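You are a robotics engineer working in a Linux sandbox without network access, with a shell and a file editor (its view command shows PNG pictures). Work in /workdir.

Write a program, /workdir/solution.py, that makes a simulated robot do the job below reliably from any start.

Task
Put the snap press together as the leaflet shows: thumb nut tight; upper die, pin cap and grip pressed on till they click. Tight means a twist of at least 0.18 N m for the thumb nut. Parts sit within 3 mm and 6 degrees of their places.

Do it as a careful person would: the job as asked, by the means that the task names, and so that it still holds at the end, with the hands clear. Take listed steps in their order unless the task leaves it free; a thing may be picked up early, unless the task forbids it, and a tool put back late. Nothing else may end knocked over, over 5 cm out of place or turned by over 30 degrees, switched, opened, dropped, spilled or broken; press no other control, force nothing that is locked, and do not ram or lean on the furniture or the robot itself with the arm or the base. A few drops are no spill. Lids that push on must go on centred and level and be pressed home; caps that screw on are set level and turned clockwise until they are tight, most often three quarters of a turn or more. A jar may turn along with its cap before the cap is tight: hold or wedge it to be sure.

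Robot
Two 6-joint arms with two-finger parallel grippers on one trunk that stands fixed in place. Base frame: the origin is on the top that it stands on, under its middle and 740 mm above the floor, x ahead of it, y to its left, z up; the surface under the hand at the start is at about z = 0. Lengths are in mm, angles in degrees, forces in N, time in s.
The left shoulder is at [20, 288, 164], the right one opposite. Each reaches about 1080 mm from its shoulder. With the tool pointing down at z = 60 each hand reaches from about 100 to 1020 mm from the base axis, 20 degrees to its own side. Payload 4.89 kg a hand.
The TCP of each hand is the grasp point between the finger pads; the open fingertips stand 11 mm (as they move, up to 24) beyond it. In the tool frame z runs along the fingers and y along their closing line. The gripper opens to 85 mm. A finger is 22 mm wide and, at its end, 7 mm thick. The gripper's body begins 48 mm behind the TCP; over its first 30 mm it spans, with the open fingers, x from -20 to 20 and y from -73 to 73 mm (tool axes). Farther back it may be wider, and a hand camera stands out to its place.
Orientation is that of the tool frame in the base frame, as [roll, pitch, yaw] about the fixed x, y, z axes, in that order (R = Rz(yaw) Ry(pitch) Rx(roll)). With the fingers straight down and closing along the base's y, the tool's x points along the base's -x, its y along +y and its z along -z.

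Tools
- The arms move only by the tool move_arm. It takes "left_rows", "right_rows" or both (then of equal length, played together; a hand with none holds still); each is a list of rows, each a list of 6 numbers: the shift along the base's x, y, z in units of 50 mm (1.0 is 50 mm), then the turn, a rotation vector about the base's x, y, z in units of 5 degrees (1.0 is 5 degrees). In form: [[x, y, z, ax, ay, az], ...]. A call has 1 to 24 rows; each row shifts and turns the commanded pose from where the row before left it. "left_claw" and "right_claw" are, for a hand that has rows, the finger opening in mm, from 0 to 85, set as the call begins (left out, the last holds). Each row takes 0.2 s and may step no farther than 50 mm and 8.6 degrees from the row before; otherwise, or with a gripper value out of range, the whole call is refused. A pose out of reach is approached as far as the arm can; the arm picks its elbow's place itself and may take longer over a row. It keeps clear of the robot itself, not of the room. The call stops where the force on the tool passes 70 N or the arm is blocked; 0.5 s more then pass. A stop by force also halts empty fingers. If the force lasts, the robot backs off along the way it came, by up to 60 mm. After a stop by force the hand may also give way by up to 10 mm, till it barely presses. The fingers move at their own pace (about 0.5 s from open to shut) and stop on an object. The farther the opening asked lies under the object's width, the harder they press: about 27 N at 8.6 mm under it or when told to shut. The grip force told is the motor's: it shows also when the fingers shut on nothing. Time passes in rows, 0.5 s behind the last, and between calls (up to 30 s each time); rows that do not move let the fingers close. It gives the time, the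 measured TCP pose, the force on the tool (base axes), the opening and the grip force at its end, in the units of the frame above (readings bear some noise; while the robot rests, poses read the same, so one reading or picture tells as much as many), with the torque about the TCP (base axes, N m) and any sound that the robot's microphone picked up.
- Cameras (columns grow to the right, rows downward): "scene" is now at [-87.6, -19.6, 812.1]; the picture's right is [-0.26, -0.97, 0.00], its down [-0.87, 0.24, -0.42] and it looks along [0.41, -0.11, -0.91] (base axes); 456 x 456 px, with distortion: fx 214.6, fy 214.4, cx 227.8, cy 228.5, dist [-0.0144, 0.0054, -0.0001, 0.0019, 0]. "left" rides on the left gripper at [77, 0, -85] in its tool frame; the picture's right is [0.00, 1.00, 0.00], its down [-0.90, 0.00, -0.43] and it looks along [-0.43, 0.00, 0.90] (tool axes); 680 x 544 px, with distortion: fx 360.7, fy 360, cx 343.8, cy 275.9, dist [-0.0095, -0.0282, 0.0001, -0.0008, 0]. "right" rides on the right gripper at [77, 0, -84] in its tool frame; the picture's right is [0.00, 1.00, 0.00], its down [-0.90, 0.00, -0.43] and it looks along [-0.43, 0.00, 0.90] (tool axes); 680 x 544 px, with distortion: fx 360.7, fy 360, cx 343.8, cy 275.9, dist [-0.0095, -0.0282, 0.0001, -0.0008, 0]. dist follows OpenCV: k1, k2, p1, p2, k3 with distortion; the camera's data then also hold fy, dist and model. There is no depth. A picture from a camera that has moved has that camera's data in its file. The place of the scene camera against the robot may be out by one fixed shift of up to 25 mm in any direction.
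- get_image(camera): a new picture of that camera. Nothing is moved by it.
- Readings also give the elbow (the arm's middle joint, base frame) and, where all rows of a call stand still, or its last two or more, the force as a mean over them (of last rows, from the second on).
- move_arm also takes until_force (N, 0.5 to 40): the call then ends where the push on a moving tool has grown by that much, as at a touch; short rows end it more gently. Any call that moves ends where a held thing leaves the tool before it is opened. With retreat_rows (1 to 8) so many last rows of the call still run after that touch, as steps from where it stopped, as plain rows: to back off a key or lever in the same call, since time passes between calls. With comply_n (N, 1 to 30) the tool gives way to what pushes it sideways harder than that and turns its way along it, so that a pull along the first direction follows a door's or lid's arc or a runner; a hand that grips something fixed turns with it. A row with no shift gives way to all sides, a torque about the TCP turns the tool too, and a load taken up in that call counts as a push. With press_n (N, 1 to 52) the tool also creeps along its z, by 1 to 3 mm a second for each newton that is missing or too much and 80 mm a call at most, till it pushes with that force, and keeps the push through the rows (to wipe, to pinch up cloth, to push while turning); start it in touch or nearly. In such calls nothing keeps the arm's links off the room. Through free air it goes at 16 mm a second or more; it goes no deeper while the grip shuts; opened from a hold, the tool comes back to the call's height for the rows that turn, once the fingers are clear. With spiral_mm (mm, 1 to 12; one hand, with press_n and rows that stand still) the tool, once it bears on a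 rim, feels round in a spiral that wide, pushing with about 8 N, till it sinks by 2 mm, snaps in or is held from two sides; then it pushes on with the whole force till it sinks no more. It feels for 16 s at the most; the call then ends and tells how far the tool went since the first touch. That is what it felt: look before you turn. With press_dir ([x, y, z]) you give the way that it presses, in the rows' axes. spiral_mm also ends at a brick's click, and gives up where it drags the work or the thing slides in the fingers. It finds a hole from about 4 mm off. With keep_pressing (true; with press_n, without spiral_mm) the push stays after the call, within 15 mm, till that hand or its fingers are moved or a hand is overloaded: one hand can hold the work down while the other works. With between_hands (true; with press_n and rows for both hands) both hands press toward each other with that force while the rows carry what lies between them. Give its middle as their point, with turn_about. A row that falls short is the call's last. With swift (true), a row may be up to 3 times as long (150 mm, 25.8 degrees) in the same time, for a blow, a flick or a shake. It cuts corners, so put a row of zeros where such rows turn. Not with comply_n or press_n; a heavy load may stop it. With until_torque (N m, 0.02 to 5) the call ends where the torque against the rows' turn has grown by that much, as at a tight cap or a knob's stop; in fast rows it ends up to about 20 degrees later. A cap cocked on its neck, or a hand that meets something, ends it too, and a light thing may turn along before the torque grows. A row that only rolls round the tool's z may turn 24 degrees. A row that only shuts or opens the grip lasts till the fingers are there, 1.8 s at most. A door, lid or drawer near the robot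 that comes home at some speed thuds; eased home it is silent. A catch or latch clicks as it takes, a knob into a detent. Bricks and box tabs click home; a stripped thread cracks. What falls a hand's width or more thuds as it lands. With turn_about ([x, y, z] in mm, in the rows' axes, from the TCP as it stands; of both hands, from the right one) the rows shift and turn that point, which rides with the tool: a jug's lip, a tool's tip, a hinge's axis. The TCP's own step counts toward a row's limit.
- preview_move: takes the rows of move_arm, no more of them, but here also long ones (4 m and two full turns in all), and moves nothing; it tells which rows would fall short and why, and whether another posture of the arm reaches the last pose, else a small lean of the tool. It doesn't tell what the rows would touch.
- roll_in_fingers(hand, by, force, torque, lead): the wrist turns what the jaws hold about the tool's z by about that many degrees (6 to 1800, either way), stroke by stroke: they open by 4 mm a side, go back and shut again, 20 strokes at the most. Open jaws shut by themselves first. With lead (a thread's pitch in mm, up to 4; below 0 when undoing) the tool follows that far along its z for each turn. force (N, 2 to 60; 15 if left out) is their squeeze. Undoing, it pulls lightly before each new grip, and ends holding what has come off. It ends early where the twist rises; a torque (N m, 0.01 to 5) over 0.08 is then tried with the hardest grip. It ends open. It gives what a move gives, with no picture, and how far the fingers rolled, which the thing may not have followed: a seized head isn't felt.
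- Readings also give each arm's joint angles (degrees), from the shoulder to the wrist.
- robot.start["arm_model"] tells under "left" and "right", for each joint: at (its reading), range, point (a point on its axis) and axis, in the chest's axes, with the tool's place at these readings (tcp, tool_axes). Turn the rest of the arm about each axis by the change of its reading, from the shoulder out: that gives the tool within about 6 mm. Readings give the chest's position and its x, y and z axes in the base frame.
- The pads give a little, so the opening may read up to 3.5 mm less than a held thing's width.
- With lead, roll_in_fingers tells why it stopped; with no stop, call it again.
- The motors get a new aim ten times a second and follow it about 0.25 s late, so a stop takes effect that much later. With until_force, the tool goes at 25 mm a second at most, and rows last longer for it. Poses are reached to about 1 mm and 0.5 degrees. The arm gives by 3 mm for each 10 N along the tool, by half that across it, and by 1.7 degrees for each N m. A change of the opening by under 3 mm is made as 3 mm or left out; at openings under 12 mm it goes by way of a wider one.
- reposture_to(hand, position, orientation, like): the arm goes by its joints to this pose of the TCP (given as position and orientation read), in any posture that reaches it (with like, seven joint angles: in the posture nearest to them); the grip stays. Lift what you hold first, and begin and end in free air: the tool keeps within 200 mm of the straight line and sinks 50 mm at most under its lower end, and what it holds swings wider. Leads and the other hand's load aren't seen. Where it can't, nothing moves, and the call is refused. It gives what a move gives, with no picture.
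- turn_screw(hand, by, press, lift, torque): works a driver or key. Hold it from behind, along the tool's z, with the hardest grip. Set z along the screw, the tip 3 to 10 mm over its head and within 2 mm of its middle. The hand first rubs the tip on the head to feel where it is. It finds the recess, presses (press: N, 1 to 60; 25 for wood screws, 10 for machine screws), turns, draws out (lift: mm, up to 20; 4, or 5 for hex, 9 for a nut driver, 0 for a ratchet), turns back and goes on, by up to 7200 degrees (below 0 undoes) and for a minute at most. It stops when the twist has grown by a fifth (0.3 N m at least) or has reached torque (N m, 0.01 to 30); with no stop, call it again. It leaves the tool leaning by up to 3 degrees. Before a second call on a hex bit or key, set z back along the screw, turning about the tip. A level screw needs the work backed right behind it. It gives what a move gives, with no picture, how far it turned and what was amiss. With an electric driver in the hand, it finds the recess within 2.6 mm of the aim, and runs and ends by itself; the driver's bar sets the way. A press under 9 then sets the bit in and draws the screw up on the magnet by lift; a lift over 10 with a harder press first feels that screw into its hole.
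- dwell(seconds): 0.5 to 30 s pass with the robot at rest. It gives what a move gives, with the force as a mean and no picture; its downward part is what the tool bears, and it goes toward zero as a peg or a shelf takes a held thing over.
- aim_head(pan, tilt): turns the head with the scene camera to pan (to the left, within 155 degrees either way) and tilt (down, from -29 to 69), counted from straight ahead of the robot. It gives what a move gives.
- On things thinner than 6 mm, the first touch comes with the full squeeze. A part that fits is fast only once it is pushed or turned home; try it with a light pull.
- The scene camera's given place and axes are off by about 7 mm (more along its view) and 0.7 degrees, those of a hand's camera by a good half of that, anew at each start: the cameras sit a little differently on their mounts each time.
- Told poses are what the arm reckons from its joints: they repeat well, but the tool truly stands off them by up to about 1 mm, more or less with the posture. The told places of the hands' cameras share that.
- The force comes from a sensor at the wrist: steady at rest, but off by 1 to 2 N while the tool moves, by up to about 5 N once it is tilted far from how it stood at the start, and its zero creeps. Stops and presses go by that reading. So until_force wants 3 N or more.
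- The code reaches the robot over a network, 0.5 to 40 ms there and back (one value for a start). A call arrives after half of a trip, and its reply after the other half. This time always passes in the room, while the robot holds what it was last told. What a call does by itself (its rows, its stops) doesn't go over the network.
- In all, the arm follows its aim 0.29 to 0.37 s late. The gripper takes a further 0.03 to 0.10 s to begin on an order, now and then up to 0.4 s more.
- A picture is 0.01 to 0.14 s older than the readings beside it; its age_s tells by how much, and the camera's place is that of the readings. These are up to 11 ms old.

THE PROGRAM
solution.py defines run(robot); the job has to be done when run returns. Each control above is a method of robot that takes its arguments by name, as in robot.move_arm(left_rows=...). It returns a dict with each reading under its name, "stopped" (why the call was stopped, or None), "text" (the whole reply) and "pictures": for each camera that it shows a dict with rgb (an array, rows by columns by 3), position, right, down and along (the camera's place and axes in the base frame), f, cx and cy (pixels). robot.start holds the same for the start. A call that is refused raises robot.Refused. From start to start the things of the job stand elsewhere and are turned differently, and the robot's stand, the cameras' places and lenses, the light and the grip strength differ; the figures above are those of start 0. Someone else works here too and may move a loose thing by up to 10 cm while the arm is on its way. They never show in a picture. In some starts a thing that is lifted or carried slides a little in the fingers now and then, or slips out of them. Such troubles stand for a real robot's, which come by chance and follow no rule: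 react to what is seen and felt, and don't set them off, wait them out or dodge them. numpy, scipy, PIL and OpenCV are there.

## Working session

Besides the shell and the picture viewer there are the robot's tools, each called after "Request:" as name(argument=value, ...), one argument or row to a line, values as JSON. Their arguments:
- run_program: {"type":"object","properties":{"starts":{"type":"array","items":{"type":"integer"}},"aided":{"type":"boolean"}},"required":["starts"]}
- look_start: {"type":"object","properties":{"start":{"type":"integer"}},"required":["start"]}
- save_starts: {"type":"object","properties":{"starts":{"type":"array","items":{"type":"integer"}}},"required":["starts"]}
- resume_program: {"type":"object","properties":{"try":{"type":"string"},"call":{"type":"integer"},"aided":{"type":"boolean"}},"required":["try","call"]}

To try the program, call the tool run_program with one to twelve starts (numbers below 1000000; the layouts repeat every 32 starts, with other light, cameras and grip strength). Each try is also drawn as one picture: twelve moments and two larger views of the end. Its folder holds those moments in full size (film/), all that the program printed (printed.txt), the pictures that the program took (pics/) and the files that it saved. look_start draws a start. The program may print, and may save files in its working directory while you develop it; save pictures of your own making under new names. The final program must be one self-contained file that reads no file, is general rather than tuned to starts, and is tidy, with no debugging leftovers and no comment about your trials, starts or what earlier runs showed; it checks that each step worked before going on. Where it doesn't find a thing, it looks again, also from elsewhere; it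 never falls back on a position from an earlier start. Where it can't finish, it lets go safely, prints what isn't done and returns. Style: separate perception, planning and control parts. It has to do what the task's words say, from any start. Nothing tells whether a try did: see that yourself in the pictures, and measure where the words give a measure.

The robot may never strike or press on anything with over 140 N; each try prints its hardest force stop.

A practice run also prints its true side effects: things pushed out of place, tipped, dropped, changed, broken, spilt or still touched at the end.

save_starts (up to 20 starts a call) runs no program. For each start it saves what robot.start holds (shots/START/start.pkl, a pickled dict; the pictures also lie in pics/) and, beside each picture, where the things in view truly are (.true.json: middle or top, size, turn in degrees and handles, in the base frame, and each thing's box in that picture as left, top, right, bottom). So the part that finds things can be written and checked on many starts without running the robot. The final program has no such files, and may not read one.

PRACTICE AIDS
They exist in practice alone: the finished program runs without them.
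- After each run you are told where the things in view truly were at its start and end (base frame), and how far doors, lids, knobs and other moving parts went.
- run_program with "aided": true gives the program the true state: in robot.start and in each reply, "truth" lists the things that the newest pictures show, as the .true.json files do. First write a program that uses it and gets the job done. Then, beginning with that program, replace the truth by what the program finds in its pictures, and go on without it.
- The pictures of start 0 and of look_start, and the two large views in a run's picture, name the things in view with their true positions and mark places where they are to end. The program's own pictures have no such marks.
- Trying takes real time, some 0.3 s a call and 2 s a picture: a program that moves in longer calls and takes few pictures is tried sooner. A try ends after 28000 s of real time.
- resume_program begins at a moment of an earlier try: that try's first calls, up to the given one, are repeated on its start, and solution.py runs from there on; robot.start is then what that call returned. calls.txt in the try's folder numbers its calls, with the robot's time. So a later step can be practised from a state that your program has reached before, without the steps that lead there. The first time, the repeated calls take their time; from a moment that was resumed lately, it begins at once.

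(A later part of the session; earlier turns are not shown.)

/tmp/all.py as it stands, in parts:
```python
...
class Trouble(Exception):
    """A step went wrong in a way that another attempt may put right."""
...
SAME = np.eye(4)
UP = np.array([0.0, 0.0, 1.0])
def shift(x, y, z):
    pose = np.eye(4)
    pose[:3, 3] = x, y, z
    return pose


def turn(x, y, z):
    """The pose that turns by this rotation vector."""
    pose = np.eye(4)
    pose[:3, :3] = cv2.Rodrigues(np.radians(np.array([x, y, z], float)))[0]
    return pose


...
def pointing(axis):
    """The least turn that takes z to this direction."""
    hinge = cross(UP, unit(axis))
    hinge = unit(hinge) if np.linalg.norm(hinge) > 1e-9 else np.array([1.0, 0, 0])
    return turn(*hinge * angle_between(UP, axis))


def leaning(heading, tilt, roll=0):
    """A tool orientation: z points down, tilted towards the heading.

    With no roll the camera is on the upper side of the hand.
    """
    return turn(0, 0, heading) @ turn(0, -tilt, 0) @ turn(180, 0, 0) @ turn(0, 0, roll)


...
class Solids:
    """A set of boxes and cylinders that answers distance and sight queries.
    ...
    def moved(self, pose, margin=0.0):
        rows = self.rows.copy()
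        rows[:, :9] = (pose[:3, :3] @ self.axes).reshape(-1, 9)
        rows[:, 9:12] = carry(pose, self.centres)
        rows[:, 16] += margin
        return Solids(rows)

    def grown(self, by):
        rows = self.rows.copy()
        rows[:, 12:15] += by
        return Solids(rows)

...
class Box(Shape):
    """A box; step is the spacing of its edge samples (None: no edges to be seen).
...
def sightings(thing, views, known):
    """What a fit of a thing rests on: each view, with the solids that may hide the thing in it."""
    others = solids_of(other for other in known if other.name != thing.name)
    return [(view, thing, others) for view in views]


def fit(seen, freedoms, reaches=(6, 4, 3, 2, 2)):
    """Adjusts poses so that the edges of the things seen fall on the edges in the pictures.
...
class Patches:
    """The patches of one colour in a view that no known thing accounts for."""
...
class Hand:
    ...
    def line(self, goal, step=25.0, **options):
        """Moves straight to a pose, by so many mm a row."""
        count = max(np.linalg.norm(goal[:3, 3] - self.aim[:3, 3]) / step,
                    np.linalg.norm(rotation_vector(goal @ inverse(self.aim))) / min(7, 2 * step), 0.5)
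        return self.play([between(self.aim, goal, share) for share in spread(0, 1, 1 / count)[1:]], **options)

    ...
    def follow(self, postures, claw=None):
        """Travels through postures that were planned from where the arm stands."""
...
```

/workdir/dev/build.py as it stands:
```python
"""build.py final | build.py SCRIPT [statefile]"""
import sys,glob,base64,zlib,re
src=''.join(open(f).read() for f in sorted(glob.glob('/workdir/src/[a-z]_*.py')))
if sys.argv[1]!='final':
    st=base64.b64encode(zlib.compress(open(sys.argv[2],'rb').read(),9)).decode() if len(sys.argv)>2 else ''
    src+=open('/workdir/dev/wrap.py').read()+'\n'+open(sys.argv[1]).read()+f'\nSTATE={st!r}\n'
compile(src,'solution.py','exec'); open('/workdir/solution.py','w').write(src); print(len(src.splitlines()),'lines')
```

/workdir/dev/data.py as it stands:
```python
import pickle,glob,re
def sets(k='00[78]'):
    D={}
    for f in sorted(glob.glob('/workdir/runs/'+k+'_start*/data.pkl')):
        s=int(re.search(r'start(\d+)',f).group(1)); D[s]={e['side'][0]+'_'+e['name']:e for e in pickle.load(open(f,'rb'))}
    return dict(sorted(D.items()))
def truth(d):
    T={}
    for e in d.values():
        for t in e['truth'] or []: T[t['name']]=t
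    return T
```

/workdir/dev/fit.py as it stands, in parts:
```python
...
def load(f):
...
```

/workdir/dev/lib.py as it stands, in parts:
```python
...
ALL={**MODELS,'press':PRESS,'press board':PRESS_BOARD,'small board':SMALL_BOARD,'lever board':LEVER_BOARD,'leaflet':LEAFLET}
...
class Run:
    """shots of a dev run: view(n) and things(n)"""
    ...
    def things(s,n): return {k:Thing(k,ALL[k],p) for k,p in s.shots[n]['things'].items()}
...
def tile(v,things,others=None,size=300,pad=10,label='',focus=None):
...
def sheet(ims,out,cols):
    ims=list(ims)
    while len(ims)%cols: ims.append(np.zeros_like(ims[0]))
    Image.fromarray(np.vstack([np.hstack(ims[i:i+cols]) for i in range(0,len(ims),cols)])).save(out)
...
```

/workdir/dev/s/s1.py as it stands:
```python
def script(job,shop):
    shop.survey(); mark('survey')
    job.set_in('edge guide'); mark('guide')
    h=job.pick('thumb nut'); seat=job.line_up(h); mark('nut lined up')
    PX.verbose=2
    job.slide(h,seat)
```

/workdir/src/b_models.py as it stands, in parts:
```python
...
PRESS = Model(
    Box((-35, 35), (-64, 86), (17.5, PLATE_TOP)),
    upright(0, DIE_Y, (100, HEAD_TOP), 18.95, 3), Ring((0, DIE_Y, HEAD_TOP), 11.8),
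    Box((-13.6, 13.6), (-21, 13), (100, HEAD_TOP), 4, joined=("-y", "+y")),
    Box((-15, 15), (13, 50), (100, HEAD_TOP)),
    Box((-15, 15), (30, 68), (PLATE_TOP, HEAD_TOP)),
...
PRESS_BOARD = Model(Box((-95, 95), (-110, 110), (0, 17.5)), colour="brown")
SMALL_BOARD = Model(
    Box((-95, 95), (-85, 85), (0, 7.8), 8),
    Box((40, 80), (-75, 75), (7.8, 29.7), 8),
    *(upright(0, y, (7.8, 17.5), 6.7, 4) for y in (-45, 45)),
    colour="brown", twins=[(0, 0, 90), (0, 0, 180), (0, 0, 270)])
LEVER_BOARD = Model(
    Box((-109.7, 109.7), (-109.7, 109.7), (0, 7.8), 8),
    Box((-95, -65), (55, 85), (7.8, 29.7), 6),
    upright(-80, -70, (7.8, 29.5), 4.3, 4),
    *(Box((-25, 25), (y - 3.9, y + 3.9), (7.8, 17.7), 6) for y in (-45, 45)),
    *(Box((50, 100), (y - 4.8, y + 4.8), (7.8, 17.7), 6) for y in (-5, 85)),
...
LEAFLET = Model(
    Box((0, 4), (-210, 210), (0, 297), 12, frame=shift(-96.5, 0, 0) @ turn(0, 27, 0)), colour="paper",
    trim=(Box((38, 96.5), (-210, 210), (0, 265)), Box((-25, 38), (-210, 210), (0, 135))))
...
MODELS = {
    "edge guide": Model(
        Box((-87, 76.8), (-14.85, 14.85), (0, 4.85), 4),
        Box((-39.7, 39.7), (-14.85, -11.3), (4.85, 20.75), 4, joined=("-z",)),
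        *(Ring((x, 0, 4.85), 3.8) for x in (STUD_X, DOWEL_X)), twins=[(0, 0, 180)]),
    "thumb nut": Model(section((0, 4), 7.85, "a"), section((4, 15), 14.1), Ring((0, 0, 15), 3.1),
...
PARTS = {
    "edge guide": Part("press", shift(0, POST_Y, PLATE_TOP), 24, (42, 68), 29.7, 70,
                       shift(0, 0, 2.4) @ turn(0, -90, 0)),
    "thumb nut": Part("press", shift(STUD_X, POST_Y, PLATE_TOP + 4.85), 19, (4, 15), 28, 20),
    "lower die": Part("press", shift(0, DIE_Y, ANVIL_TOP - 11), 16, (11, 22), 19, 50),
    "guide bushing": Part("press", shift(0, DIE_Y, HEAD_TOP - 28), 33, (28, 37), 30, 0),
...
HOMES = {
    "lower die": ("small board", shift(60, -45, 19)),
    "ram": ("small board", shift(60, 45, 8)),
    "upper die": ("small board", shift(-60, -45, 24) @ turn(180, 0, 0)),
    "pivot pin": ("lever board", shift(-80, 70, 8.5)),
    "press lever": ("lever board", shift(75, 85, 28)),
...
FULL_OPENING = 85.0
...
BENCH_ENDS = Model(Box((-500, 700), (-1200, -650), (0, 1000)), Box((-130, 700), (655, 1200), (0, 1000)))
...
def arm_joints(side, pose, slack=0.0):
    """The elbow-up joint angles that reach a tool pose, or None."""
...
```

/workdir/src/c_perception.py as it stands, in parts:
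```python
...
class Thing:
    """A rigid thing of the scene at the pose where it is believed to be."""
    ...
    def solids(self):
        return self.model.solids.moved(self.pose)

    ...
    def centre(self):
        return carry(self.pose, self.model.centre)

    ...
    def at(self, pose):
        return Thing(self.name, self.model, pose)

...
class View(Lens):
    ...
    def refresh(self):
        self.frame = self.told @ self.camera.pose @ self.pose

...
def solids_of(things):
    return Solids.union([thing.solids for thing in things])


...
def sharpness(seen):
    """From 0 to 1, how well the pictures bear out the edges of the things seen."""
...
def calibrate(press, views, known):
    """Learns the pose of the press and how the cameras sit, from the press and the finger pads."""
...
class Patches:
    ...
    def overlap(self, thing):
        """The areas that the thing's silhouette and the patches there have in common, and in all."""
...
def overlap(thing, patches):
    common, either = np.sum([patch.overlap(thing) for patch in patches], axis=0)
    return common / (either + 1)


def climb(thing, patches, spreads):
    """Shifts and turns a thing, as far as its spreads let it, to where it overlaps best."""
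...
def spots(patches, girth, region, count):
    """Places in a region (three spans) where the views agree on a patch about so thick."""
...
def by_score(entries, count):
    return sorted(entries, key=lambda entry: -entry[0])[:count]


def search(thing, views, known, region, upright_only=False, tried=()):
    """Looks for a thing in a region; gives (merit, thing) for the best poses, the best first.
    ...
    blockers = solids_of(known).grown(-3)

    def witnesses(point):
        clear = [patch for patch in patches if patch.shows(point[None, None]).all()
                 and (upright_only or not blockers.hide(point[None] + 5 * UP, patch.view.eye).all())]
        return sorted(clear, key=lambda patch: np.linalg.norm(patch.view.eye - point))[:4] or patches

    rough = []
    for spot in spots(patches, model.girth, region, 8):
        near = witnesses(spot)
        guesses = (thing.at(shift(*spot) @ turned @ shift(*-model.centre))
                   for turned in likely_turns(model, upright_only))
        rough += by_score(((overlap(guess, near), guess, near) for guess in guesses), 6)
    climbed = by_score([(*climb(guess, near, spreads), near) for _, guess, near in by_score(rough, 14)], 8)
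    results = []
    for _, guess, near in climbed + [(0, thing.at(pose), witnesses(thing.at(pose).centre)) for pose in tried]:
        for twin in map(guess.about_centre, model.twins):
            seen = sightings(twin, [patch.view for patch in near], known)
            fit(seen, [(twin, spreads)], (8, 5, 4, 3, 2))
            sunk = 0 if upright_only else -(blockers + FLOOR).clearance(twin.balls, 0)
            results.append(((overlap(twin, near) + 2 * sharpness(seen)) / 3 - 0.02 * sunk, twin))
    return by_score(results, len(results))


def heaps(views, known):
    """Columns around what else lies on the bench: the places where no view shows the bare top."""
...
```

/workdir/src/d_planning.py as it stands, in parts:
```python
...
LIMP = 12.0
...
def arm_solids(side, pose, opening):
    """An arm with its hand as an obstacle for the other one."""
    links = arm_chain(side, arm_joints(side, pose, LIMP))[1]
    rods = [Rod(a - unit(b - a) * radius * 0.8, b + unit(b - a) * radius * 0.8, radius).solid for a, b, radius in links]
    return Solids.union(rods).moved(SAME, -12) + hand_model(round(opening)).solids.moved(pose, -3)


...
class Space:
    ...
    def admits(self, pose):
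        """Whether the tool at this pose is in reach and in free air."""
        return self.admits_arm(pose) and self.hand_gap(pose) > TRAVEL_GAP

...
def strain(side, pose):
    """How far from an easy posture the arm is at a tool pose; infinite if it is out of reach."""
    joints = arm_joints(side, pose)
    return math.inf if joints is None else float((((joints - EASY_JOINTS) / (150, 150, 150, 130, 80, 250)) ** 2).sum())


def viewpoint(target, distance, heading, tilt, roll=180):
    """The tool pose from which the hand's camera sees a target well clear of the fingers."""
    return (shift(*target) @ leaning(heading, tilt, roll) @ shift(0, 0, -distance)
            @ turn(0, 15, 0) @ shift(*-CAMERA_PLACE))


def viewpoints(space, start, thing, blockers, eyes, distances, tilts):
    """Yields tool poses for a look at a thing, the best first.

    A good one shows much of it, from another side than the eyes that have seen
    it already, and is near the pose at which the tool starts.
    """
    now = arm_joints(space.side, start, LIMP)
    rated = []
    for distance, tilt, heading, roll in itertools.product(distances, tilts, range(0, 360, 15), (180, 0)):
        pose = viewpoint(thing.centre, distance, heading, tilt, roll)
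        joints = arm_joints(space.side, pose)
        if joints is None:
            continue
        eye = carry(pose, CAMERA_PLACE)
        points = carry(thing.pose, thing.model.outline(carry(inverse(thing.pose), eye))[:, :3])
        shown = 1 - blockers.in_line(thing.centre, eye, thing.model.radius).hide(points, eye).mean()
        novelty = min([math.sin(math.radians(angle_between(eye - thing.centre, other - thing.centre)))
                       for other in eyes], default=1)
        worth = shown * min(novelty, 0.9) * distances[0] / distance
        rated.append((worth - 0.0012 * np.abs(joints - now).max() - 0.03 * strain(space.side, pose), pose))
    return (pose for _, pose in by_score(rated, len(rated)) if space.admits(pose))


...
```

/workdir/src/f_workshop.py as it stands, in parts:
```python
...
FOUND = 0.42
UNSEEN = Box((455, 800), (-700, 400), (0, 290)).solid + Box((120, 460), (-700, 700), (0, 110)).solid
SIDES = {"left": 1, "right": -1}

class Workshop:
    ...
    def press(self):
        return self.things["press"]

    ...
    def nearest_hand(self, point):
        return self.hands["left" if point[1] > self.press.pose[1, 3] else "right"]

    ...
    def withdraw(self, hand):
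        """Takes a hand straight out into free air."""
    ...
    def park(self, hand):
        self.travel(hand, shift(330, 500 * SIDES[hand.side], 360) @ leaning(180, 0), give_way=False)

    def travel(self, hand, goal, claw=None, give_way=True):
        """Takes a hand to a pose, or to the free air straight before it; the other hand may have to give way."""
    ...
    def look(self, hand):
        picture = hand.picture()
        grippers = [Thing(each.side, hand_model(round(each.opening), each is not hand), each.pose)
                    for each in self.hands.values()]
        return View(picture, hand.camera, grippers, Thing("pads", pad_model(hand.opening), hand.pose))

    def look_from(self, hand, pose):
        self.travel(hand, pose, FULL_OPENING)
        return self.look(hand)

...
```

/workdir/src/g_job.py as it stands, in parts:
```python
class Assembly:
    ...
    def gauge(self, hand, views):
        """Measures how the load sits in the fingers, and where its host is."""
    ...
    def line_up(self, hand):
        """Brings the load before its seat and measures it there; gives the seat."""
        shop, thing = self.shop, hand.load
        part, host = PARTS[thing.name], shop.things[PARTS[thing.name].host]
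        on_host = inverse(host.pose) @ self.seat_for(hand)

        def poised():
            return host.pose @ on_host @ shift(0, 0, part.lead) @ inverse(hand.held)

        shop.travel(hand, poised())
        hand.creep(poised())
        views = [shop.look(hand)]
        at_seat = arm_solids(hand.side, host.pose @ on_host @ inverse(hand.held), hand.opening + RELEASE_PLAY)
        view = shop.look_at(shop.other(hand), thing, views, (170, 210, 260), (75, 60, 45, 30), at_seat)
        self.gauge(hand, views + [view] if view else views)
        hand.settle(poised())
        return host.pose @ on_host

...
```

View /tmp/o.png

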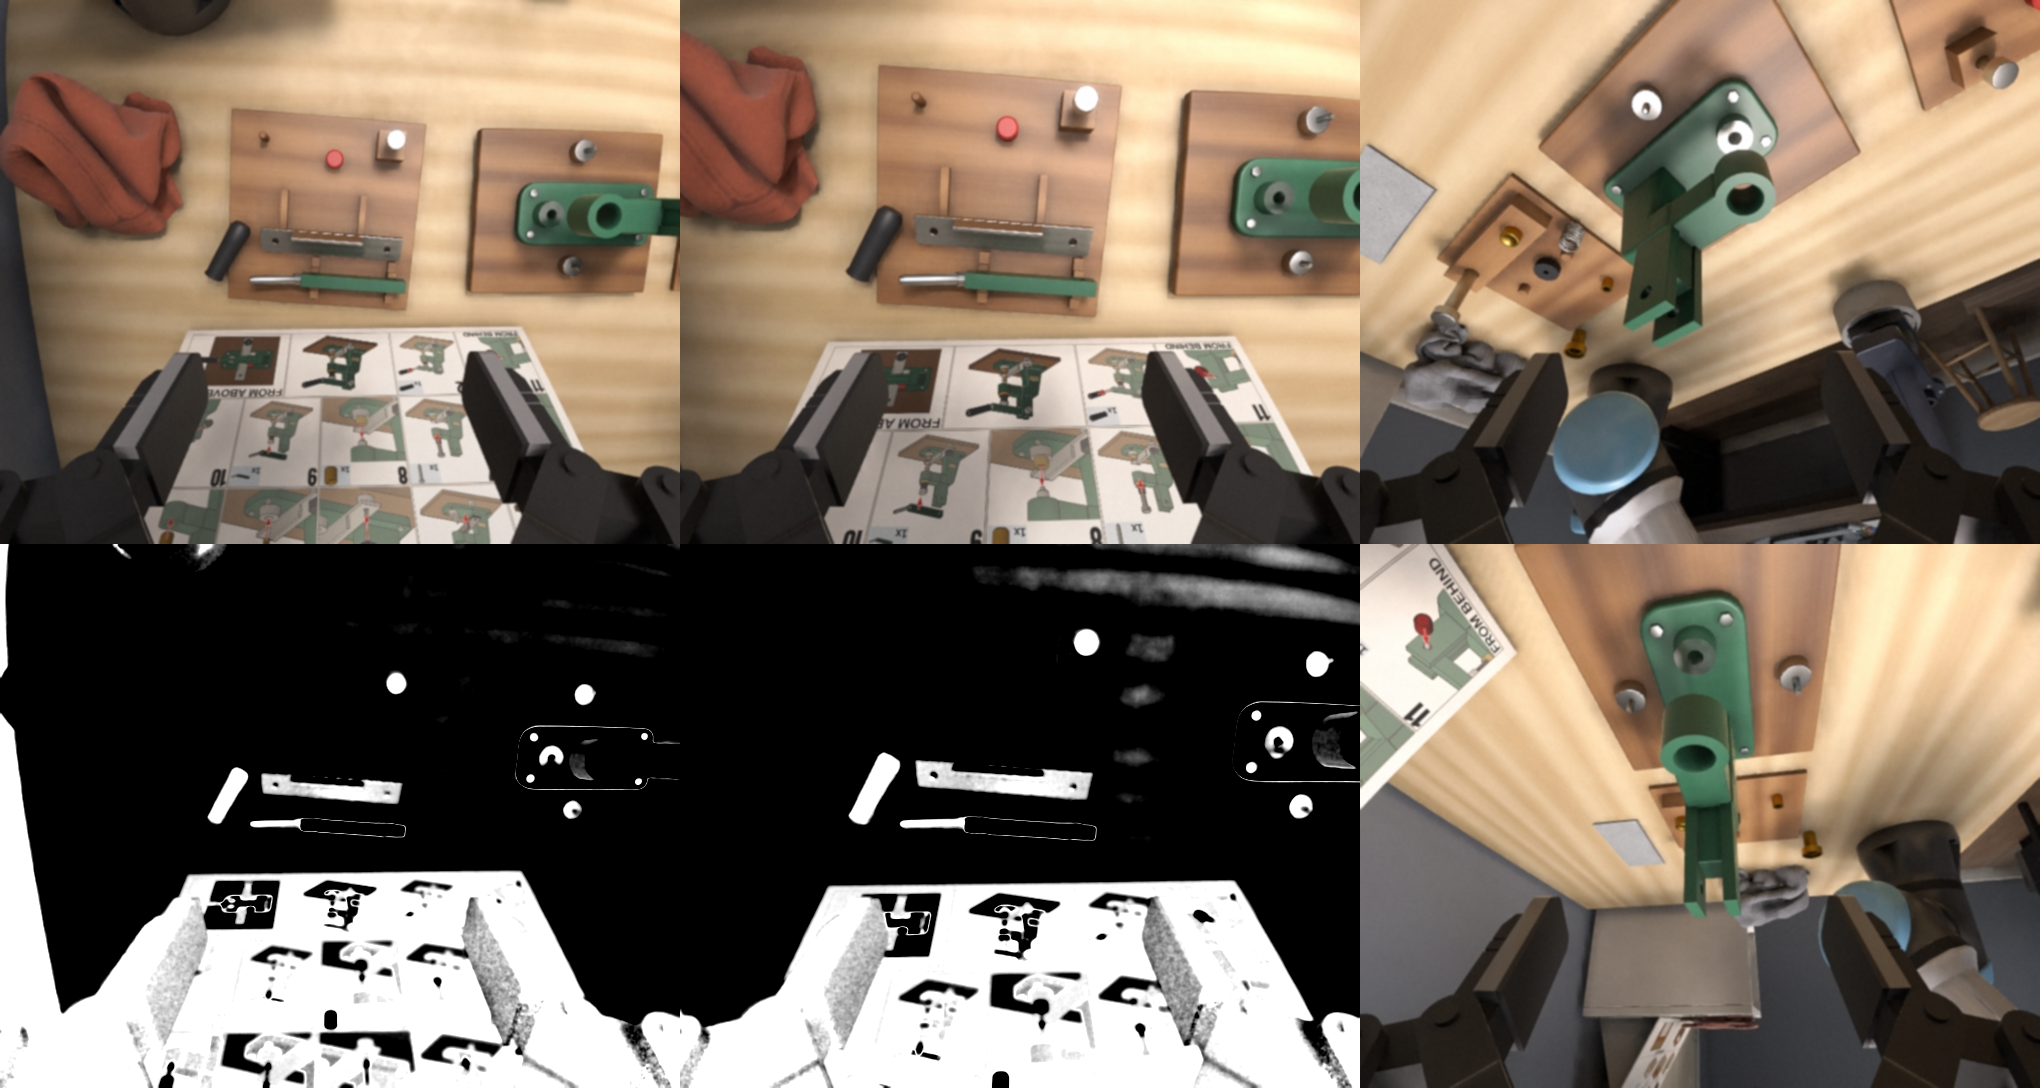

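```bash
cd /workdir; python3 - <<'EOF'
s=open('src/f_workshop.py').read()
s=s.replace('''UNSEEN = Box((455, 800), (-700, 400), (0, 290)).solid + Box((120, 460), (-700, 700), (0, 110)).solid
''','''LEAFLET_ZONE = Box((455, 800), (-700, 400), (0, 290)).solid
UNSEEN = LEAFLET_ZONE + Box((120, 460), (-700, 700), (0, 110)).solid
''')
s=s.replace('''        self.travel(hand, shift(330, 500 * SIDES[hand.side], 360) @ leaning(180, 0), give_way=False)
''','''        place = self.press.pose[:3, 3] + (0, 450 * SIDES[hand.side], 350)
        self.travel(hand, shift(*place) @ leaning(180, 0), give_way=False)
''')
a=s.index('    def look_from(')
s=s[:a]+'''    def look_from(self, hand, choices, space):
        """A view from the first of these tool poses that the hand can get to, in a list."""
        for pose in itertools.islice(filter(space.admits, choices), 4):
            route = space.route(hand.pose, pose)
            if route is not None:
                hand.follow(route, FULL_OPENING)
                return [self.look(hand)]
        return []

    def look_towards(self, hand, target, distance, heading, tilt):
        """A view of a place from about this distance and direction, in a list."""
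        self.withdraw(hand)
        changes = sorted(itertools.product((0, 40), (0, -15, 15, -30, 30), (0, -10, 10)), key=np.linalg.norm)
        return self.look_from(hand, (viewpoint(target, *np.add((distance, heading, tilt), change))
                                     for change in changes), self.space(hand, FULL_OPENING))

    def look_at(self, hand, thing, views=(), distances=(170, 230), tilts=(40, 25), keep_off=Solids()):
        """The view of a thing that adds most to these, in a list."""
        self.withdraw(hand)
        space = self.space(hand, FULL_OPENING)
        space.obstacles += keep_off
        other = self.other(hand)
        blockers = (solids_of(each for each in self.known if each.name != thing.name).grown(-1) + self.clutter
                    + arm_solids(other.side, other.pose, other.opening))
        eyes = [view.eye for view in views]
        return self.look_from(hand, viewpoints(hand.side, hand.pose, thing, blockers, eyes, distances, tilts), space)

    def sweep(self, hand):
        """Views of the hand's half of the bench."""
        side = SIDES[hand.side]
        target = self.press.pose[:3, 3] + (0, 280 * side, 10)
        self.park(self.other(hand))
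        return self.look_towards(hand, target, 330, 0, 30) + self.look_towards(hand, target, 330, 90 * side, 25)

    def circle(self, hand):
        """Views of the press from three sides."""
        target = self.press.pose[:3, 3] + 100 * UP
        return [view for distance, heading, tilt in ((270, 20, 20), (250, 80, 50), (250, 140, 35))
                for view in self.look_towards(hand, target, distance, -heading * SIDES[hand.side], tilt)]

    def add(self, name, model, views, region, upright_only=False, merit=FOUND):
        """Searches views for a thing, and keeps it if it is found."""
        results = search(Thing(name, model, SAME), views, self.known, region, upright_only)
        if results and results[0][0] > merit:
            self.things[name] = results[0][1]
        return name in self.things

    def find_press(self):
        views = []
        for ahead, aside, tilt in ((330, 240, 0), (300, 170, 15), (380, 280, 0)):
            for side, hand in self.hands.items():
                views += self.look_towards(hand, (ahead, aside * SIDES[side], 0), 440, 0, tilt)
            if self.add("press", PRESS, views, ((200, 480), (-300, 300), (PRESS.centre[2],) * 2), True):
                self.things["press board"] = Thing("press board", PRESS_BOARD, self.press.pose)
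                return views
        raise Trouble("the press is not to be seen")

    def survey(self):
        """Finds the press, the boards, the leaflet and the parts, and learns how the cameras sit."""
        for hand in self.hands.values():
            hand.line(shift(0, 0, 350 - hand.pose[2, 3]) @ hand.pose, 40)
        views, close = self.find_press(), []
        ends = BENCH_ENDS.solids.moved(shift(0, self.press.pose[1, 3], 0))
        self.clutter += ends
        for hand in self.hands.values():
            views += self.sweep(hand)
            close += self.circle(hand)
        calibrate(self.press, close, self.known)
        self.things["press board"].pose = self.press.pose
        for view in views:
            view.refresh()
        views += close
        middle = self.press.pose[1, 3]
        for name, model, ahead in (("leaflet", LEAFLET, (450, 650)), ("small board", SMALL_BOARD, (220, 460)),
                                   ("lever board", LEVER_BOARD, (220, 460))):
            self.add(name, model, views, (ahead, (middle - 420, middle + 420), (model.centre[2],) * 2), True, 0.55)
        for name, (board, home) in HOMES.items():
            if board in self.things:
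                self.things[name] = Thing(name, MODELS[name], self.things[board].pose @ home)
        for name in sorted(set(PARTS) - set(self.things), key=lambda name: -MODELS[name].radius):
            self.add(name, MODELS[name], views, ((150, 490), (middle - 500, middle + 450), (8, 44)), merit=0.3)
        self.clutter = ends + heaps(views, self.known) + (Solids() if "leaflet" in self.things else LEAFLET_ZONE)

    def guesses(self, name, views):
        """Yields places to look for a part at: where it was, round about in these views, then anywhere."""
        thing, middle = Thing(name, MODELS[name], SAME), self.press.pose[1, 3]
        if name in self.things:
            thing = self.things.pop(name)
            yield thing
            x, y, _ = thing.centre
            yield from distinct(search(thing, views, self.known, ((x - 130, x + 130), (y - 130, y + 130), (8, 44))), 1)
        first = self.nearest_hand(thing.centre)
        views = []
        for hand in (first, self.other(first)):
            views += self.sweep(hand) + self.circle(hand)
            yield from distinct(search(thing, views, self.known, ((0, 720), (middle - 640, middle + 640), (8, 44))), 2)

    def locate(self, name):
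        """Finds a loose part afresh from close by; gives the views that show it."""
        seen = []
        for guess in self.guesses(name, seen):
            for _ in range(2):
                self.things[name] = guess
                hand, views = self.nearest_hand(guess.centre), []
                for _ in range(2):
                    views += self.look_at(hand, guess, views, (170, 230) if guess.model.radius < 50 else (210, 260))
                del self.things[name]
                seen += views
                region = [(middle - reach, middle + reach) for middle, reach in zip(guess.centre, (20, 20, 12))]
                merit, found = search(guess, views, self.known, region, tried=[guess.pose])[0]
                if merit > FOUND and len(views) == 2:
                    self.things[name] = found
                    return views
                if merit < 0.3:
                    break
                guess = found
        raise Trouble(f"the {name} is not to be found")
'''
open('src/f_workshop.py','w').write(s)

s=open('src/d_planning.py').read()
s=s.replace('''def viewpoints(space, start, thing, blockers, eyes, distances, tilts):
    """Yields tool poses for a look''','''def viewpoints(side, start, thing, blockers, eyes, distances, tilts):
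    """Tool poses for a look''')
s=s.replace("now = arm_joints(space.side, start, LIMP)","now = arm_joints(side, start, LIMP)").replace('''        joints = arm_joints(space.side, pose)
        if joints is None:
            continue
        eye''','''        joints = arm_joints(side, pose)
        if joints is None:
            continue
        eye''').replace("0.03 * strain(space.side, pose)","0.03 * strain(side, pose)")
s=s.replace("return (pose for _, pose in by_score(rated, len(rated)) if space.admits(pose))","return [pose for _, pose in by_score(rated, len(rated))]")
open('src/d_planning.py','w').write(s)

s=open('src/g_job.py').read()
s=s.replace('''        view = shop.look_at(shop.other(hand), thing, views, (170, 210, 260), (75, 60, 45, 30), at_seat)
        self.gauge(hand, views + [view] if view else views)
''','''        views += shop.look_at(shop.other(hand), thing, views, (170, 210, 260), (75, 60, 45, 30), at_seat)
        self.gauge(hand, views)
''')
open('src/g_job.py','w').write(s)

s=open('src/c_perception.py').read()
s=s.replace('''    for spot in spots(patches, model.girth, region, 8):''','''    for spot in spots(patches, model.girth, region, 16 if np.ptp(region[0]) > 99 and not upright_only else 8):''')
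s=s.replace('''    results = []
    for _, guess, near in climbed + [(0, thing.at(pose), witnesses(thing.at(pose).centre)) for pose in tried]:
''','''    if climbed and model.is_round:
        _, best, near = climbed[0]
        for axis in (UP, best.pose[:3, 2] * (1, 1, 0) + 1e-6):
            level = thing.at(shift(*best.centre) @ pointing(axis) @ shift(*-model.centre))
            climbed.append((*climb(level, near, spreads[:3]), near))
    results = []
    for _, guess, near in climbed + [(0, thing.at(pose), witnesses(thing.at(pose).centre)) for pose in tried]:
''')
s=s.replace('''            results.append(((overlap(twin, near) + 2 * sharpness(seen)) / 3 - 0.02 * sunk, twin))
    return by_score(results, len(results))
''','''            askew = 0.25 < abs(twin.pose[2, 2]) < 0.98
            results.append(((overlap(twin, near) + 2 * sharpness(seen)) / 3 - 0.02 * sunk - 0.03 * askew, twin))
    return by_score(results, len(results))


def distinct(results, count):
    """The best of the results of a search that lie apart."""
    kept = []
    for merit, thing in results:
        if merit > 0.25 and all(np.linalg.norm(thing.centre - other.centre) > 30 for other in kept):
            kept.append(thing)
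    return kept[:count]
''')
open('src/c_perception.py','w').write(s)
EOF
python3 dev/build.py dev/s/s1.py
```

```text
1851 lines
```

Request:
run_program(
  starts=[5,35],
  aided=true,
)

```text
start 5: the program ran to its end; ended at 180 s after 91 calls; force stops 0; side effects: none; picture: runs/012_start5/film.png
truly, at the start (base frame, mm): lower die middle [388.0, 224.0, 31.0], turned 93.0 degrees; edge guide middle [357.0, -256.0, 29.0], turned 2.0 degrees; guide bushing middle [257.0, 258.0, 27.0], turned 147.0 degrees; return spring middle [301.0, 205.0, 21.0], turned 13.0 degrees; ram middle [383.0, 314.0, 53.0], turned 93.0 degrees; press lever middle [431.0, -233.0, 40.0], turned -88.0 degrees; pivot pin middle [275.0, -183.0, 34.0], turned 92.0 degrees; thumb nut middle [216.0, 399.0, 8.0], turned 38.0 degrees; upper die middle [268.0, 218.0, 16.0], turned 93.0 degrees; pin cap middle [313.0, -258.0, 15.0], turned 156.0 degrees; lever grip middle [316.0, -399.0, 12.0], turned 115.0 degrees; press leaflet middle [585.0, -240.0, 133.0], turned -90.0 degrees; small neck band middle [500.0, 347.0, 2.0], its own corners [[465.0, 268.0, 1.0], [531.0, 267.0, 1.0], [534.0, 268.0, 2.0], [468.0, 268.0, 3.0]], 56% lying open; lever board middle [357.0, -251.0, 15.0], turned -88.0 degrees; press frame middle [330.0, 30.0, 98.0], turned -90.0 degrees; small parts board middle [325.0, 266.0, 15.0], turned -87.0 degrees
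truly, at the end (base frame, mm): lower die middle [388.0, 224.0, 31.0], turned 93.0 degrees; edge guide middle [326.0, 36.0, 41.0], turned -90.0 degrees; guide bushing middle [257.0, 258.0, 27.0], turned 147.0 degrees; return spring middle [301.0, 205.0, 21.0], turned 13.0 degrees; ram middle [383.0, 314.0, 53.0], turned 93.0 degrees; press lever middle [432.0, -231.0, 40.0], turned -88.0 degrees; pivot pin middle [275.0, -183.0, 34.0], turned 93.0 degrees; thumb nut middle [158.0, 418.0, 8.0], turned -63.0 degrees; upper die middle [268.0, 218.0, 16.0], turned 93.0 degrees; lever grip middle [316.0, -399.0, 12.0], turned 115.0 degrees; press frame middle [330.0, 30.0, 98.0], turned -90.0 degrees; grey cardigan middle [295.0, 559.0, 28.0], its own corners (two of the hem, then the upper outer ends) [[303.0, 633.0, 3.0], [365.0, 480.0, 3.0], [294.0, 504.0, 5.0], [238.0, 561.0, 2.0]], the middle of its top edge [353.0, 586.0, 2.0], 16% lying open; small parts board middle [325.0, 266.0, 15.0], turned -87.0 degrees; small neck band middle [500.0, 347.0, 2.0], its own corners [[465.0, 268.0, 1.0], [531.0, 267.0, 1.0], [534.0, 268.0, 2.0], [468.0, 268.0, 3.0]], 56% lying open; lever board middle [358.0, -249.0, 15.0], turned -87.0 degrees; press leaflet middle [585.0, -240.0, 133.0], turned -90.0 degrees
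Trouble('the fingers missed the thumb nut')

start 35: the program ran to its end; ended at 97 s after 52 calls; force stops 0; side effects: none; picture: runs/012_start35/film.png
truly, at the start (base frame, mm): lower die middle [390.0, 230.0, 31.0], turned 90.0 degrees; edge guide middle [369.0, -247.0, 24.0], turned 176.0 degrees; return spring middle [345.0, 197.0, 21.0], turned -155.0 degrees; ram middle [390.0, 320.0, 53.0], turned 90.0 degrees; press lever middle [407.0, -247.0, 40.0], turned -94.0 degrees; pivot pin middle [257.0, -181.0, 34.0], turned 86.0 degrees; thumb nut middle [333.0, 262.0, 16.0], turned 122.0 degrees; upper die middle [270.0, 230.0, 16.0], turned 90.0 degrees; pin cap middle [270.0, -243.0, 15.0], turned 42.0 degrees; lever grip middle [373.0, -367.0, 19.0], turned 46.0 degrees; press frame middle [330.0, 30.0, 98.0], turned -90.0 degrees; press leaflet middle [569.0, -216.0, 133.0], turned -89.0 degrees; small neck band middle [500.0, 347.0, 2.0], its own corners [[465.0, 268.0, 1.0], [531.0, 267.0, 1.0], [534.0, 268.0, 2.0], [468.0, 268.0, 3.0]], 56% lying open; lever board middle [332.0, -256.0, 15.0], turned -94.0 degrees; small parts board middle [330.0, 275.0, 15.0], turned -90.0 degrees; grey cardigan middle [295.0, 559.0, 28.0], its own corners (two of the hem, then the upper outer ends) [[303.0, 633.0, 3.0], [365.0, 480.0, 3.0], [294.0, 504.0, 5.0], [238.0, 561.0, 2.0]], the middle of its top edge [353.0, 586.0, 2.0], 16% lying open
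truly, at the end (base frame, mm): lower die middle [390.0, 230.0, 31.0], turned 90.0 degrees; edge guide middle [369.0, -247.0, 24.0], turned 176.0 degrees; guide bushing middle [219.0, 359.0, 19.0], turned -100.0 degrees; return spring middle [345.0, 197.0, 21.0], turned -155.0 degrees; ram middle [390.0, 320.0, 53.0], turned 90.0 degrees; press lever middle [407.0, -247.0, 40.0], turned -94.0 degrees; pivot pin middle [257.0, -181.0, 34.0], turned 86.0 degrees; thumb nut middle [333.0, 262.0, 16.0], turned 122.0 degrees; upper die middle [270.0, 230.0, 16.0], turned 90.0 degrees; pin cap middle [270.0, -243.0, 15.0], turned 42.0 degrees; lever grip middle [373.0, -367.0, 19.0], turned 46.0 degrees; small neck band middle [500.0, 347.0, 2.0], its own corners [[465.0, 268.0, 1.0], [531.0, 267.0, 1.0], [534.0, 268.0, 2.0], [468.0, 268.0, 3.0]], 56% lying open; small parts board middle [330.0, 275.0, 15.0], turned -90.0 degrees; press frame middle [330.0, 30.0, 98.0], turned -90.0 degrees; grey cardigan middle [295.0, 559.0, 28.0], its own corners (two of the hem, then the upper outer ends) [[303.0, 633.0, 3.0], [365.0, 480.0, 3.0], [294.0, 504.0, 5.0], [238.0, 561.0, 2.0]], the middle of its top edge [353.0, 586.0, 2.0], 16% lying open; press leaflet middle [569.0, -216.0, 133.0], turned -89.0 degrees
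Trouble('there is no way to take the edge guide')
```

```bash
cd /workdir; cat runs/012_*/log.txt | cut -c1-330
```

```text
#8 t8   search 0.64 press c[335.23  40.71 106.65] ax[ 0. -0.  1.] err[ 5.23 10.71  8.65] tilt 0 3s
#40 t51   calib 0.58 press c[330.59  41.17 106.65] ax[0. 0. 1.] err[ 0.59 11.17  8.65] tilt 0 [ 1.27 -4.62 -0.96 -0.09  0.05  0.07] [ 1.9  -3.55  0.66 -0.01  0.83 -0.01]
#40 t51   search 0.72 leaflet c[ 545.36 -215.24  131.41] ax[0. 0. 1.] err[-23.64   0.76  -1.59] tilt 0 3s
#40 t51   search 0.71 small board c[330.01 275.71  14.85] ax[-0. -0.  1.] err[ 0.01  0.71 -0.15] tilt 0 6s
#40 t51   search 0.65 lever board c[ 332.75 -256.3    14.85] ax[0. 0. 1.] err[ 0.75 -0.3  -0.15] tilt 0 7s
#40 t51   search 0.52 edge guide c[479.65 349.63  12.36] ax[-0.08 -0.    1.  ] err[110.65 596.63 -11.64] tilt 25 4s
#40 t51   search 0.66 lever grip c[ 374.95 -366.58   19.2 ] ax[-0.84  0.53  0.06] err[1.95 0.42 0.2 ] tilt 87 5s
#40 t51   search 0.66 guide bushing c[219.5  358.67  19.11] ax[0.01 0.   1.  ] err[ 0.5  -0.33  0.11] tilt 0 4s
#40 t51   search 0.62 return spring c[345.18 197.6   19.92] ax[-0.01  0.04  1.  ] err[ 0.18  0.6  -1.08] tilt 0 4s
#40 t51   search 0.71 thumb nut c[333.33 262.53  15.65] ax[-0.01 -0.03  1.  ] err[ 0.33  0.53 -0.35] tilt 0 5s
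#40 t51   search 0.63 pin cap c[ 271.7  -242.91   16.04] ax[0.   0.03 1.  ] err[1.7  0.09 1.04] tilt 0 7s
#40 t51 == state survey
#46 t88   search 0.41 edge guide c[480.59 349.41   9.  ] ax[-0.15 -0.    0.99] err[111.59 596.41 -15.  ] tilt 25 3s
#52 t97   search 0.44 edge guide c[481.06 349.1    8.39] ax[-0.11  0.    0.99] err[112.06 596.1  -15.61] tilt 25 3s
#52 t97 Traceback (most recent call last):
  File "solution.py", line 1840, in run
    try: script(JOB,JOB.shop)
         ~~~~~~^^^^^^^^^^^^^^
  File "solution.py", line 1846, in script
    job.set_in('edge guide'); mark('guide')
    ~~~~~~~~~~^^^^^^^^^^^^^^
  File "solution.py", line 1718, in set_in
    hand = self.pick(name)
  File "solution.py", line 1797, in g
    t0=time.process_time(); r=f(self,*a,**k)
                              ~^^^^^^^^^^^^^
  File "solution.py", line 1639, in pick
    raise Trouble(f"there is no way to take the {name}")
<run_path>.Trouble: there is no way to take the edge guide

#52 t97 end
#8 t8   search 0.61 press c[331.12  42.02 106.65] ax[ 0. -0.  1.] err[ 1.12 12.02  8.65] tilt 0 3s
#40 t52   calib 0.61 press c[330.56  41.2  106.65] ax[-0.  0.  1.] err[ 0.56 11.2   8.65] tilt 0 [-2.13 -2.65  3.15 -0.1  -0.02 -0.19] [ 6.57  2.26 -0.69  0.26  0.26 -0.07]
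#40 t52   search 0.66 leaflet c[ 562.47 -239.08  131.41] ax[0. 0. 1.] err[-22.53   0.92  -1.59] tilt 0 2s
#40 t52   search 0.73 small board c[325.1  266.35  14.85] ax[0. 0. 1.] err[ 0.1   0.35 -0.15] tilt 0 4s
#40 t52   search 0.62 lever board c[ 358.77 -250.59   14.85] ax[-0. -0.  1.] err[ 1.77  0.41 -0.15] tilt 0 6s
#40 t52   search 0.76 edge guide c[ 358.71 -255.55   28.03] ax[-0.03 -0.01  1.  ] err[ 1.71  0.45 -0.97] tilt 0 4s
#40 t52   search 0.66 lever grip c[ 318.51 -399.12   12.25] ax[-0.93 -0.36  0.08] err[ 2.51 -0.12  0.25] tilt 89 6s
#40 t52   search 0.61 guide bushing c[256.69 257.26  25.63] ax[0.   0.01 1.  ] err[-0.31 -0.74 -1.37] tilt 0 4s
#40 t52   search 0.65 return spring c[301.23 204.99  19.88] ax[0.   0.01 1.  ] err[ 0.23 -0.01 -1.12] tilt 0 3s
#40 t52   search 0.74 thumb nut c[216.06 398.45   7.56] ax[0.01 0.01 1.  ] err[ 0.06 -0.55 -0.44] tilt 0 4s
#40 t52   search 0.70 pin cap c[ 314.93 -258.04   15.37] ax[-0.04  0.05  1.  ] err[ 1.93 -0.04  0.37] tilt 0 6s
#40 t52 == state survey
#46 t89   search 0.75 edge guide c[ 358.08 -254.9    27.98] ax[-0.03  0.01  1.  ] err[ 1.08  1.1  -1.02] tilt 0 3s
#46 t89   plan right tcp[-67.33  -0.    17.79] pick h89 t30 camup set h0 t30 camup 0s
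#56 t107   picked edge guide opening 30.0 cpu 4s
#56 t107 == state picked edge guide
#64 t131   gauge 0.63 views 2 d[ 0.08  0.15 -0.73] r[1.07 0.17 0.15] slack [-0.65  1.15 -0.01] [ 0.34 -0.31 -0.71] edge guide c[325.57  34.78  64.16] ax[ 0.   -0.01  1.  ] err[ 0.57 -0.22  0.16] tilt 2 | host [0. 0. 0.]
#69 t139    [move_arm] {'until_force': 5} r:p[263.7  35.5  48.1] F[ 0.3 -0.2  0.7] T[-0.01  0.03 -0.01] o30.0 stop=stopped in row 18 (right hand): the force on the tool changed by as much as was asked; the commanded pose now lies on the row's line, as far along as the tool got {'stopped in row 18 (right hand)': "the force on the
#69 t139   slide left 1.12 F[ 0.3 -0.2  0.7]
#71 t142 == state guide
#80 t162   search 0.76 thumb nut c[215.68 398.61   6.73] ax[ 0. -0.  1.] err[-0.32 -0.39 -1.27] tilt 0 1s
#80 t162   plan left tcp[ 4.14 -0.73 28.27] pick h170 t30 camup set h10 t30 camup 0s
#91 t180 Traceback (most recent call last):
  File "solution.py", line 1840, in run
    try: script(JOB,JOB.shop)
         ~~~~~~^^^^^^^^^^^^^^
  File "solution.py", line 1847, in script
    h=job.pick('thumb nut'); seat=job.line_up(h); mark('nut lined up')
  File "solution.py", line 1797, in g
    t0=time.process_time(); r=f(self,*a,**k)
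                              ~^^^^^^^^^^^^^
  File "solution.py", line 1653, in pick
    raise Trouble(f"the fingers missed the {name}")
<run_path>.Trouble: the fingers missed the thumb nut

#91 t180 end
```

```bash
cd /workdir; cat > /tmp/t15.py <<'EOF'
exec(open('/workdir/dev/lib.py').read())
R=Run('012_start35'); st=pickle.load(open(R.dir+'/state40.pkl','rb')); T={n:Thing(n,ALL[n],p) for n,p in st['things'].items()}
vs=[R.view(n) for n in R.shots if n<=40]; print([v.n for v in vs])
known=[t for n,t in T.items() if n in('press','press board','leaflet','small board','lever board',*HOMES)]
g=T['edge guide']
for reg in (((150,490),(-470,480),(8,44)),((300,420),(-300,-200),(8,44))):
    r=search(g,vs,known,reg); print([(round(float(m),2),t.centre.round(),t.pose[:3,2],t.pose[:3,0]) for m,t in r[:5]])
patches=[Patches(v,'grey',known) for v in vs]
print(np.array(spots(patches,g.model.girth,((150,490),(-470,480),(8,44)),16)).round())
t=g.at(shift(369,-247,24)@turn(0,0,-94)@turn(-25,0,0)@shift(*-g.model.centre)); ims=[]
for t in (r[0][1],t):
  near=[v for v in vs if v.n in(8,27,30,34,37)]
  seen=sightings(t,near,known); fit(seen,[(t,(10,10,10,20,20,20))],(8,5,4,3,2)); print(t.centre,t.pose[:3,2],sharpness(seen),[round(overlap(t,[p]),2) for p in patches])
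  ims+=[tile(v,[t],size=400,label=str(v.n)) for v in near[:4]]
sheet(ims,'/tmp/o.png',4)
EOF
python3 /tmp/t15.py
```

```text
[5, 8, 12, 15, 18, 21, 24, 28, 31, 34, 37, 40]
[(0.46, array([478., 350.,  14.]), array([-0.18,  0.01,  0.98]), array([ 0.02,  1.  , -0.01])), (0.45, array([481., 350.,  10.]), array([0.09, 0.  , 1.  ]), array([ 0.01,  1.  , -0.  ])), (0.45, array([481., 350.,  11.]), array([0.02, 0.01, 1.  ]), array([ 0.01,  1.  , -0.01])), (0.45, array([479., 350.,  14.]), array([-0.11,  0.02,  0.99]), array([ 0.02,  1.  , -0.02])), (0.44, array([477., 350.,  15.]), array([-0.29,  0.01,  0.96]), array([-0.01, -1.  ,  0.01]))]
[(0.34, array([ 369., -253.,   21.]), array([-0.04,  0.01,  1.  ]), array([-0.01, -1.  ,  0.  ])), (0.33, array([ 374., -254.,   17.]), array([ 0.72, -0.05,  0.69]), array([-0.03, -1.  , -0.04])), (0.3, array([ 373., -253.,   17.]), array([ 0.86, -0.04,  0.51]), array([0.03, 1.  , 0.03])), (0.3, array([ 368., -253.,   20.]), array([-0.07,  0.03,  1.  ]), array([ 0.02,  1.  , -0.03])), (0.28, array([ 369., -251.,   32.]), array([ 0.98, -0.02, -0.22]), array([-0.01, -1.  ,  0.05]))]
[[ 335.  261.   22.]
 [ 261.   35.   30.]
 [ 394. -385.   15.]
 [ 483.  409.    8.]
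 [ 361. -362.   22.]
 [ 372. -203.   22.]
 [ 483.  395.    8.]
 [ 475.  283.   22.]
 [ 379. -377.   15.]
 [ 372. -188.   22.]
 [ 239.  480.   37.]
 [ 405. -396.    8.]
 [ 475.  380.   22.]
 [ 390.   35.   30.]
 [ 475.  365.   22.]
 [ 364. -377.    8.]]
[ 371.73 -253.54   18.4 ] [-0.11  0.03  0.99] 0.37946653 [np.float32(0.36), np.float32(0.57), np.float64(0.0), np.float64(0.0), np.float32(0.24), np.float32(0.0), np.float32(0.49), np.float32(0.17), np.float32(0.41), np.float32(0.31), np.float64(0.0), np.float64(0.0)]
[ 373.08 -254.64   20.82] [0.09 0.01 1.  ] 0.37116385 [np.float32(0.45), np.float32(0.58), np.float64(0.0), np.float64(0.0), np.float32(0.24), np.float32(0.0), np.float32(0.52), np.float32(0.18), np.float32(0.41), np.float32(0.33), np.float64(0.0), np.float64(0.0)]
```

View /tmp/o.png

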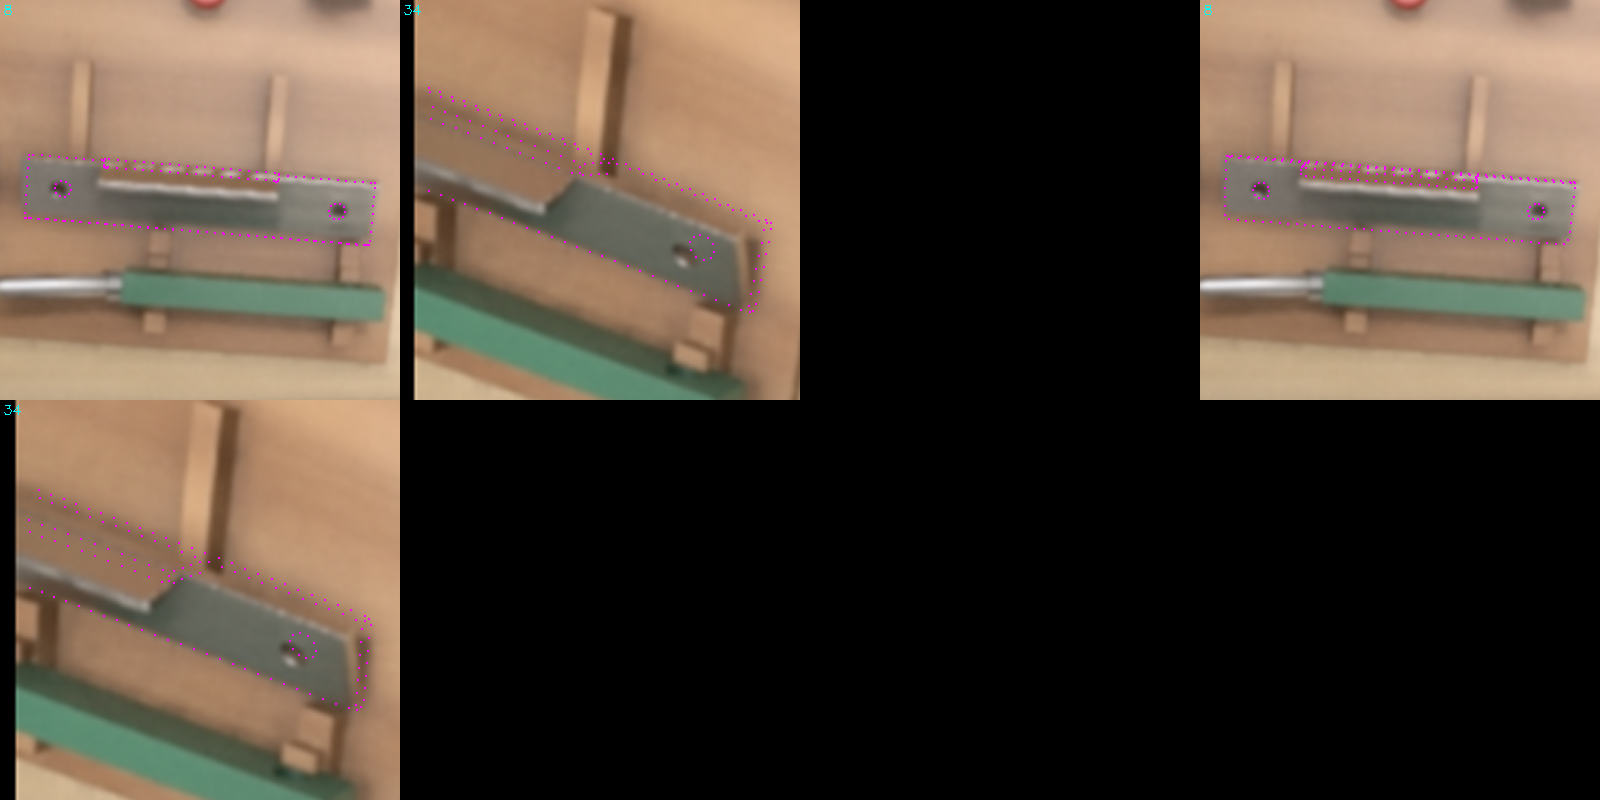

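View /workdir/runs/012_start5/tiles0.jpg

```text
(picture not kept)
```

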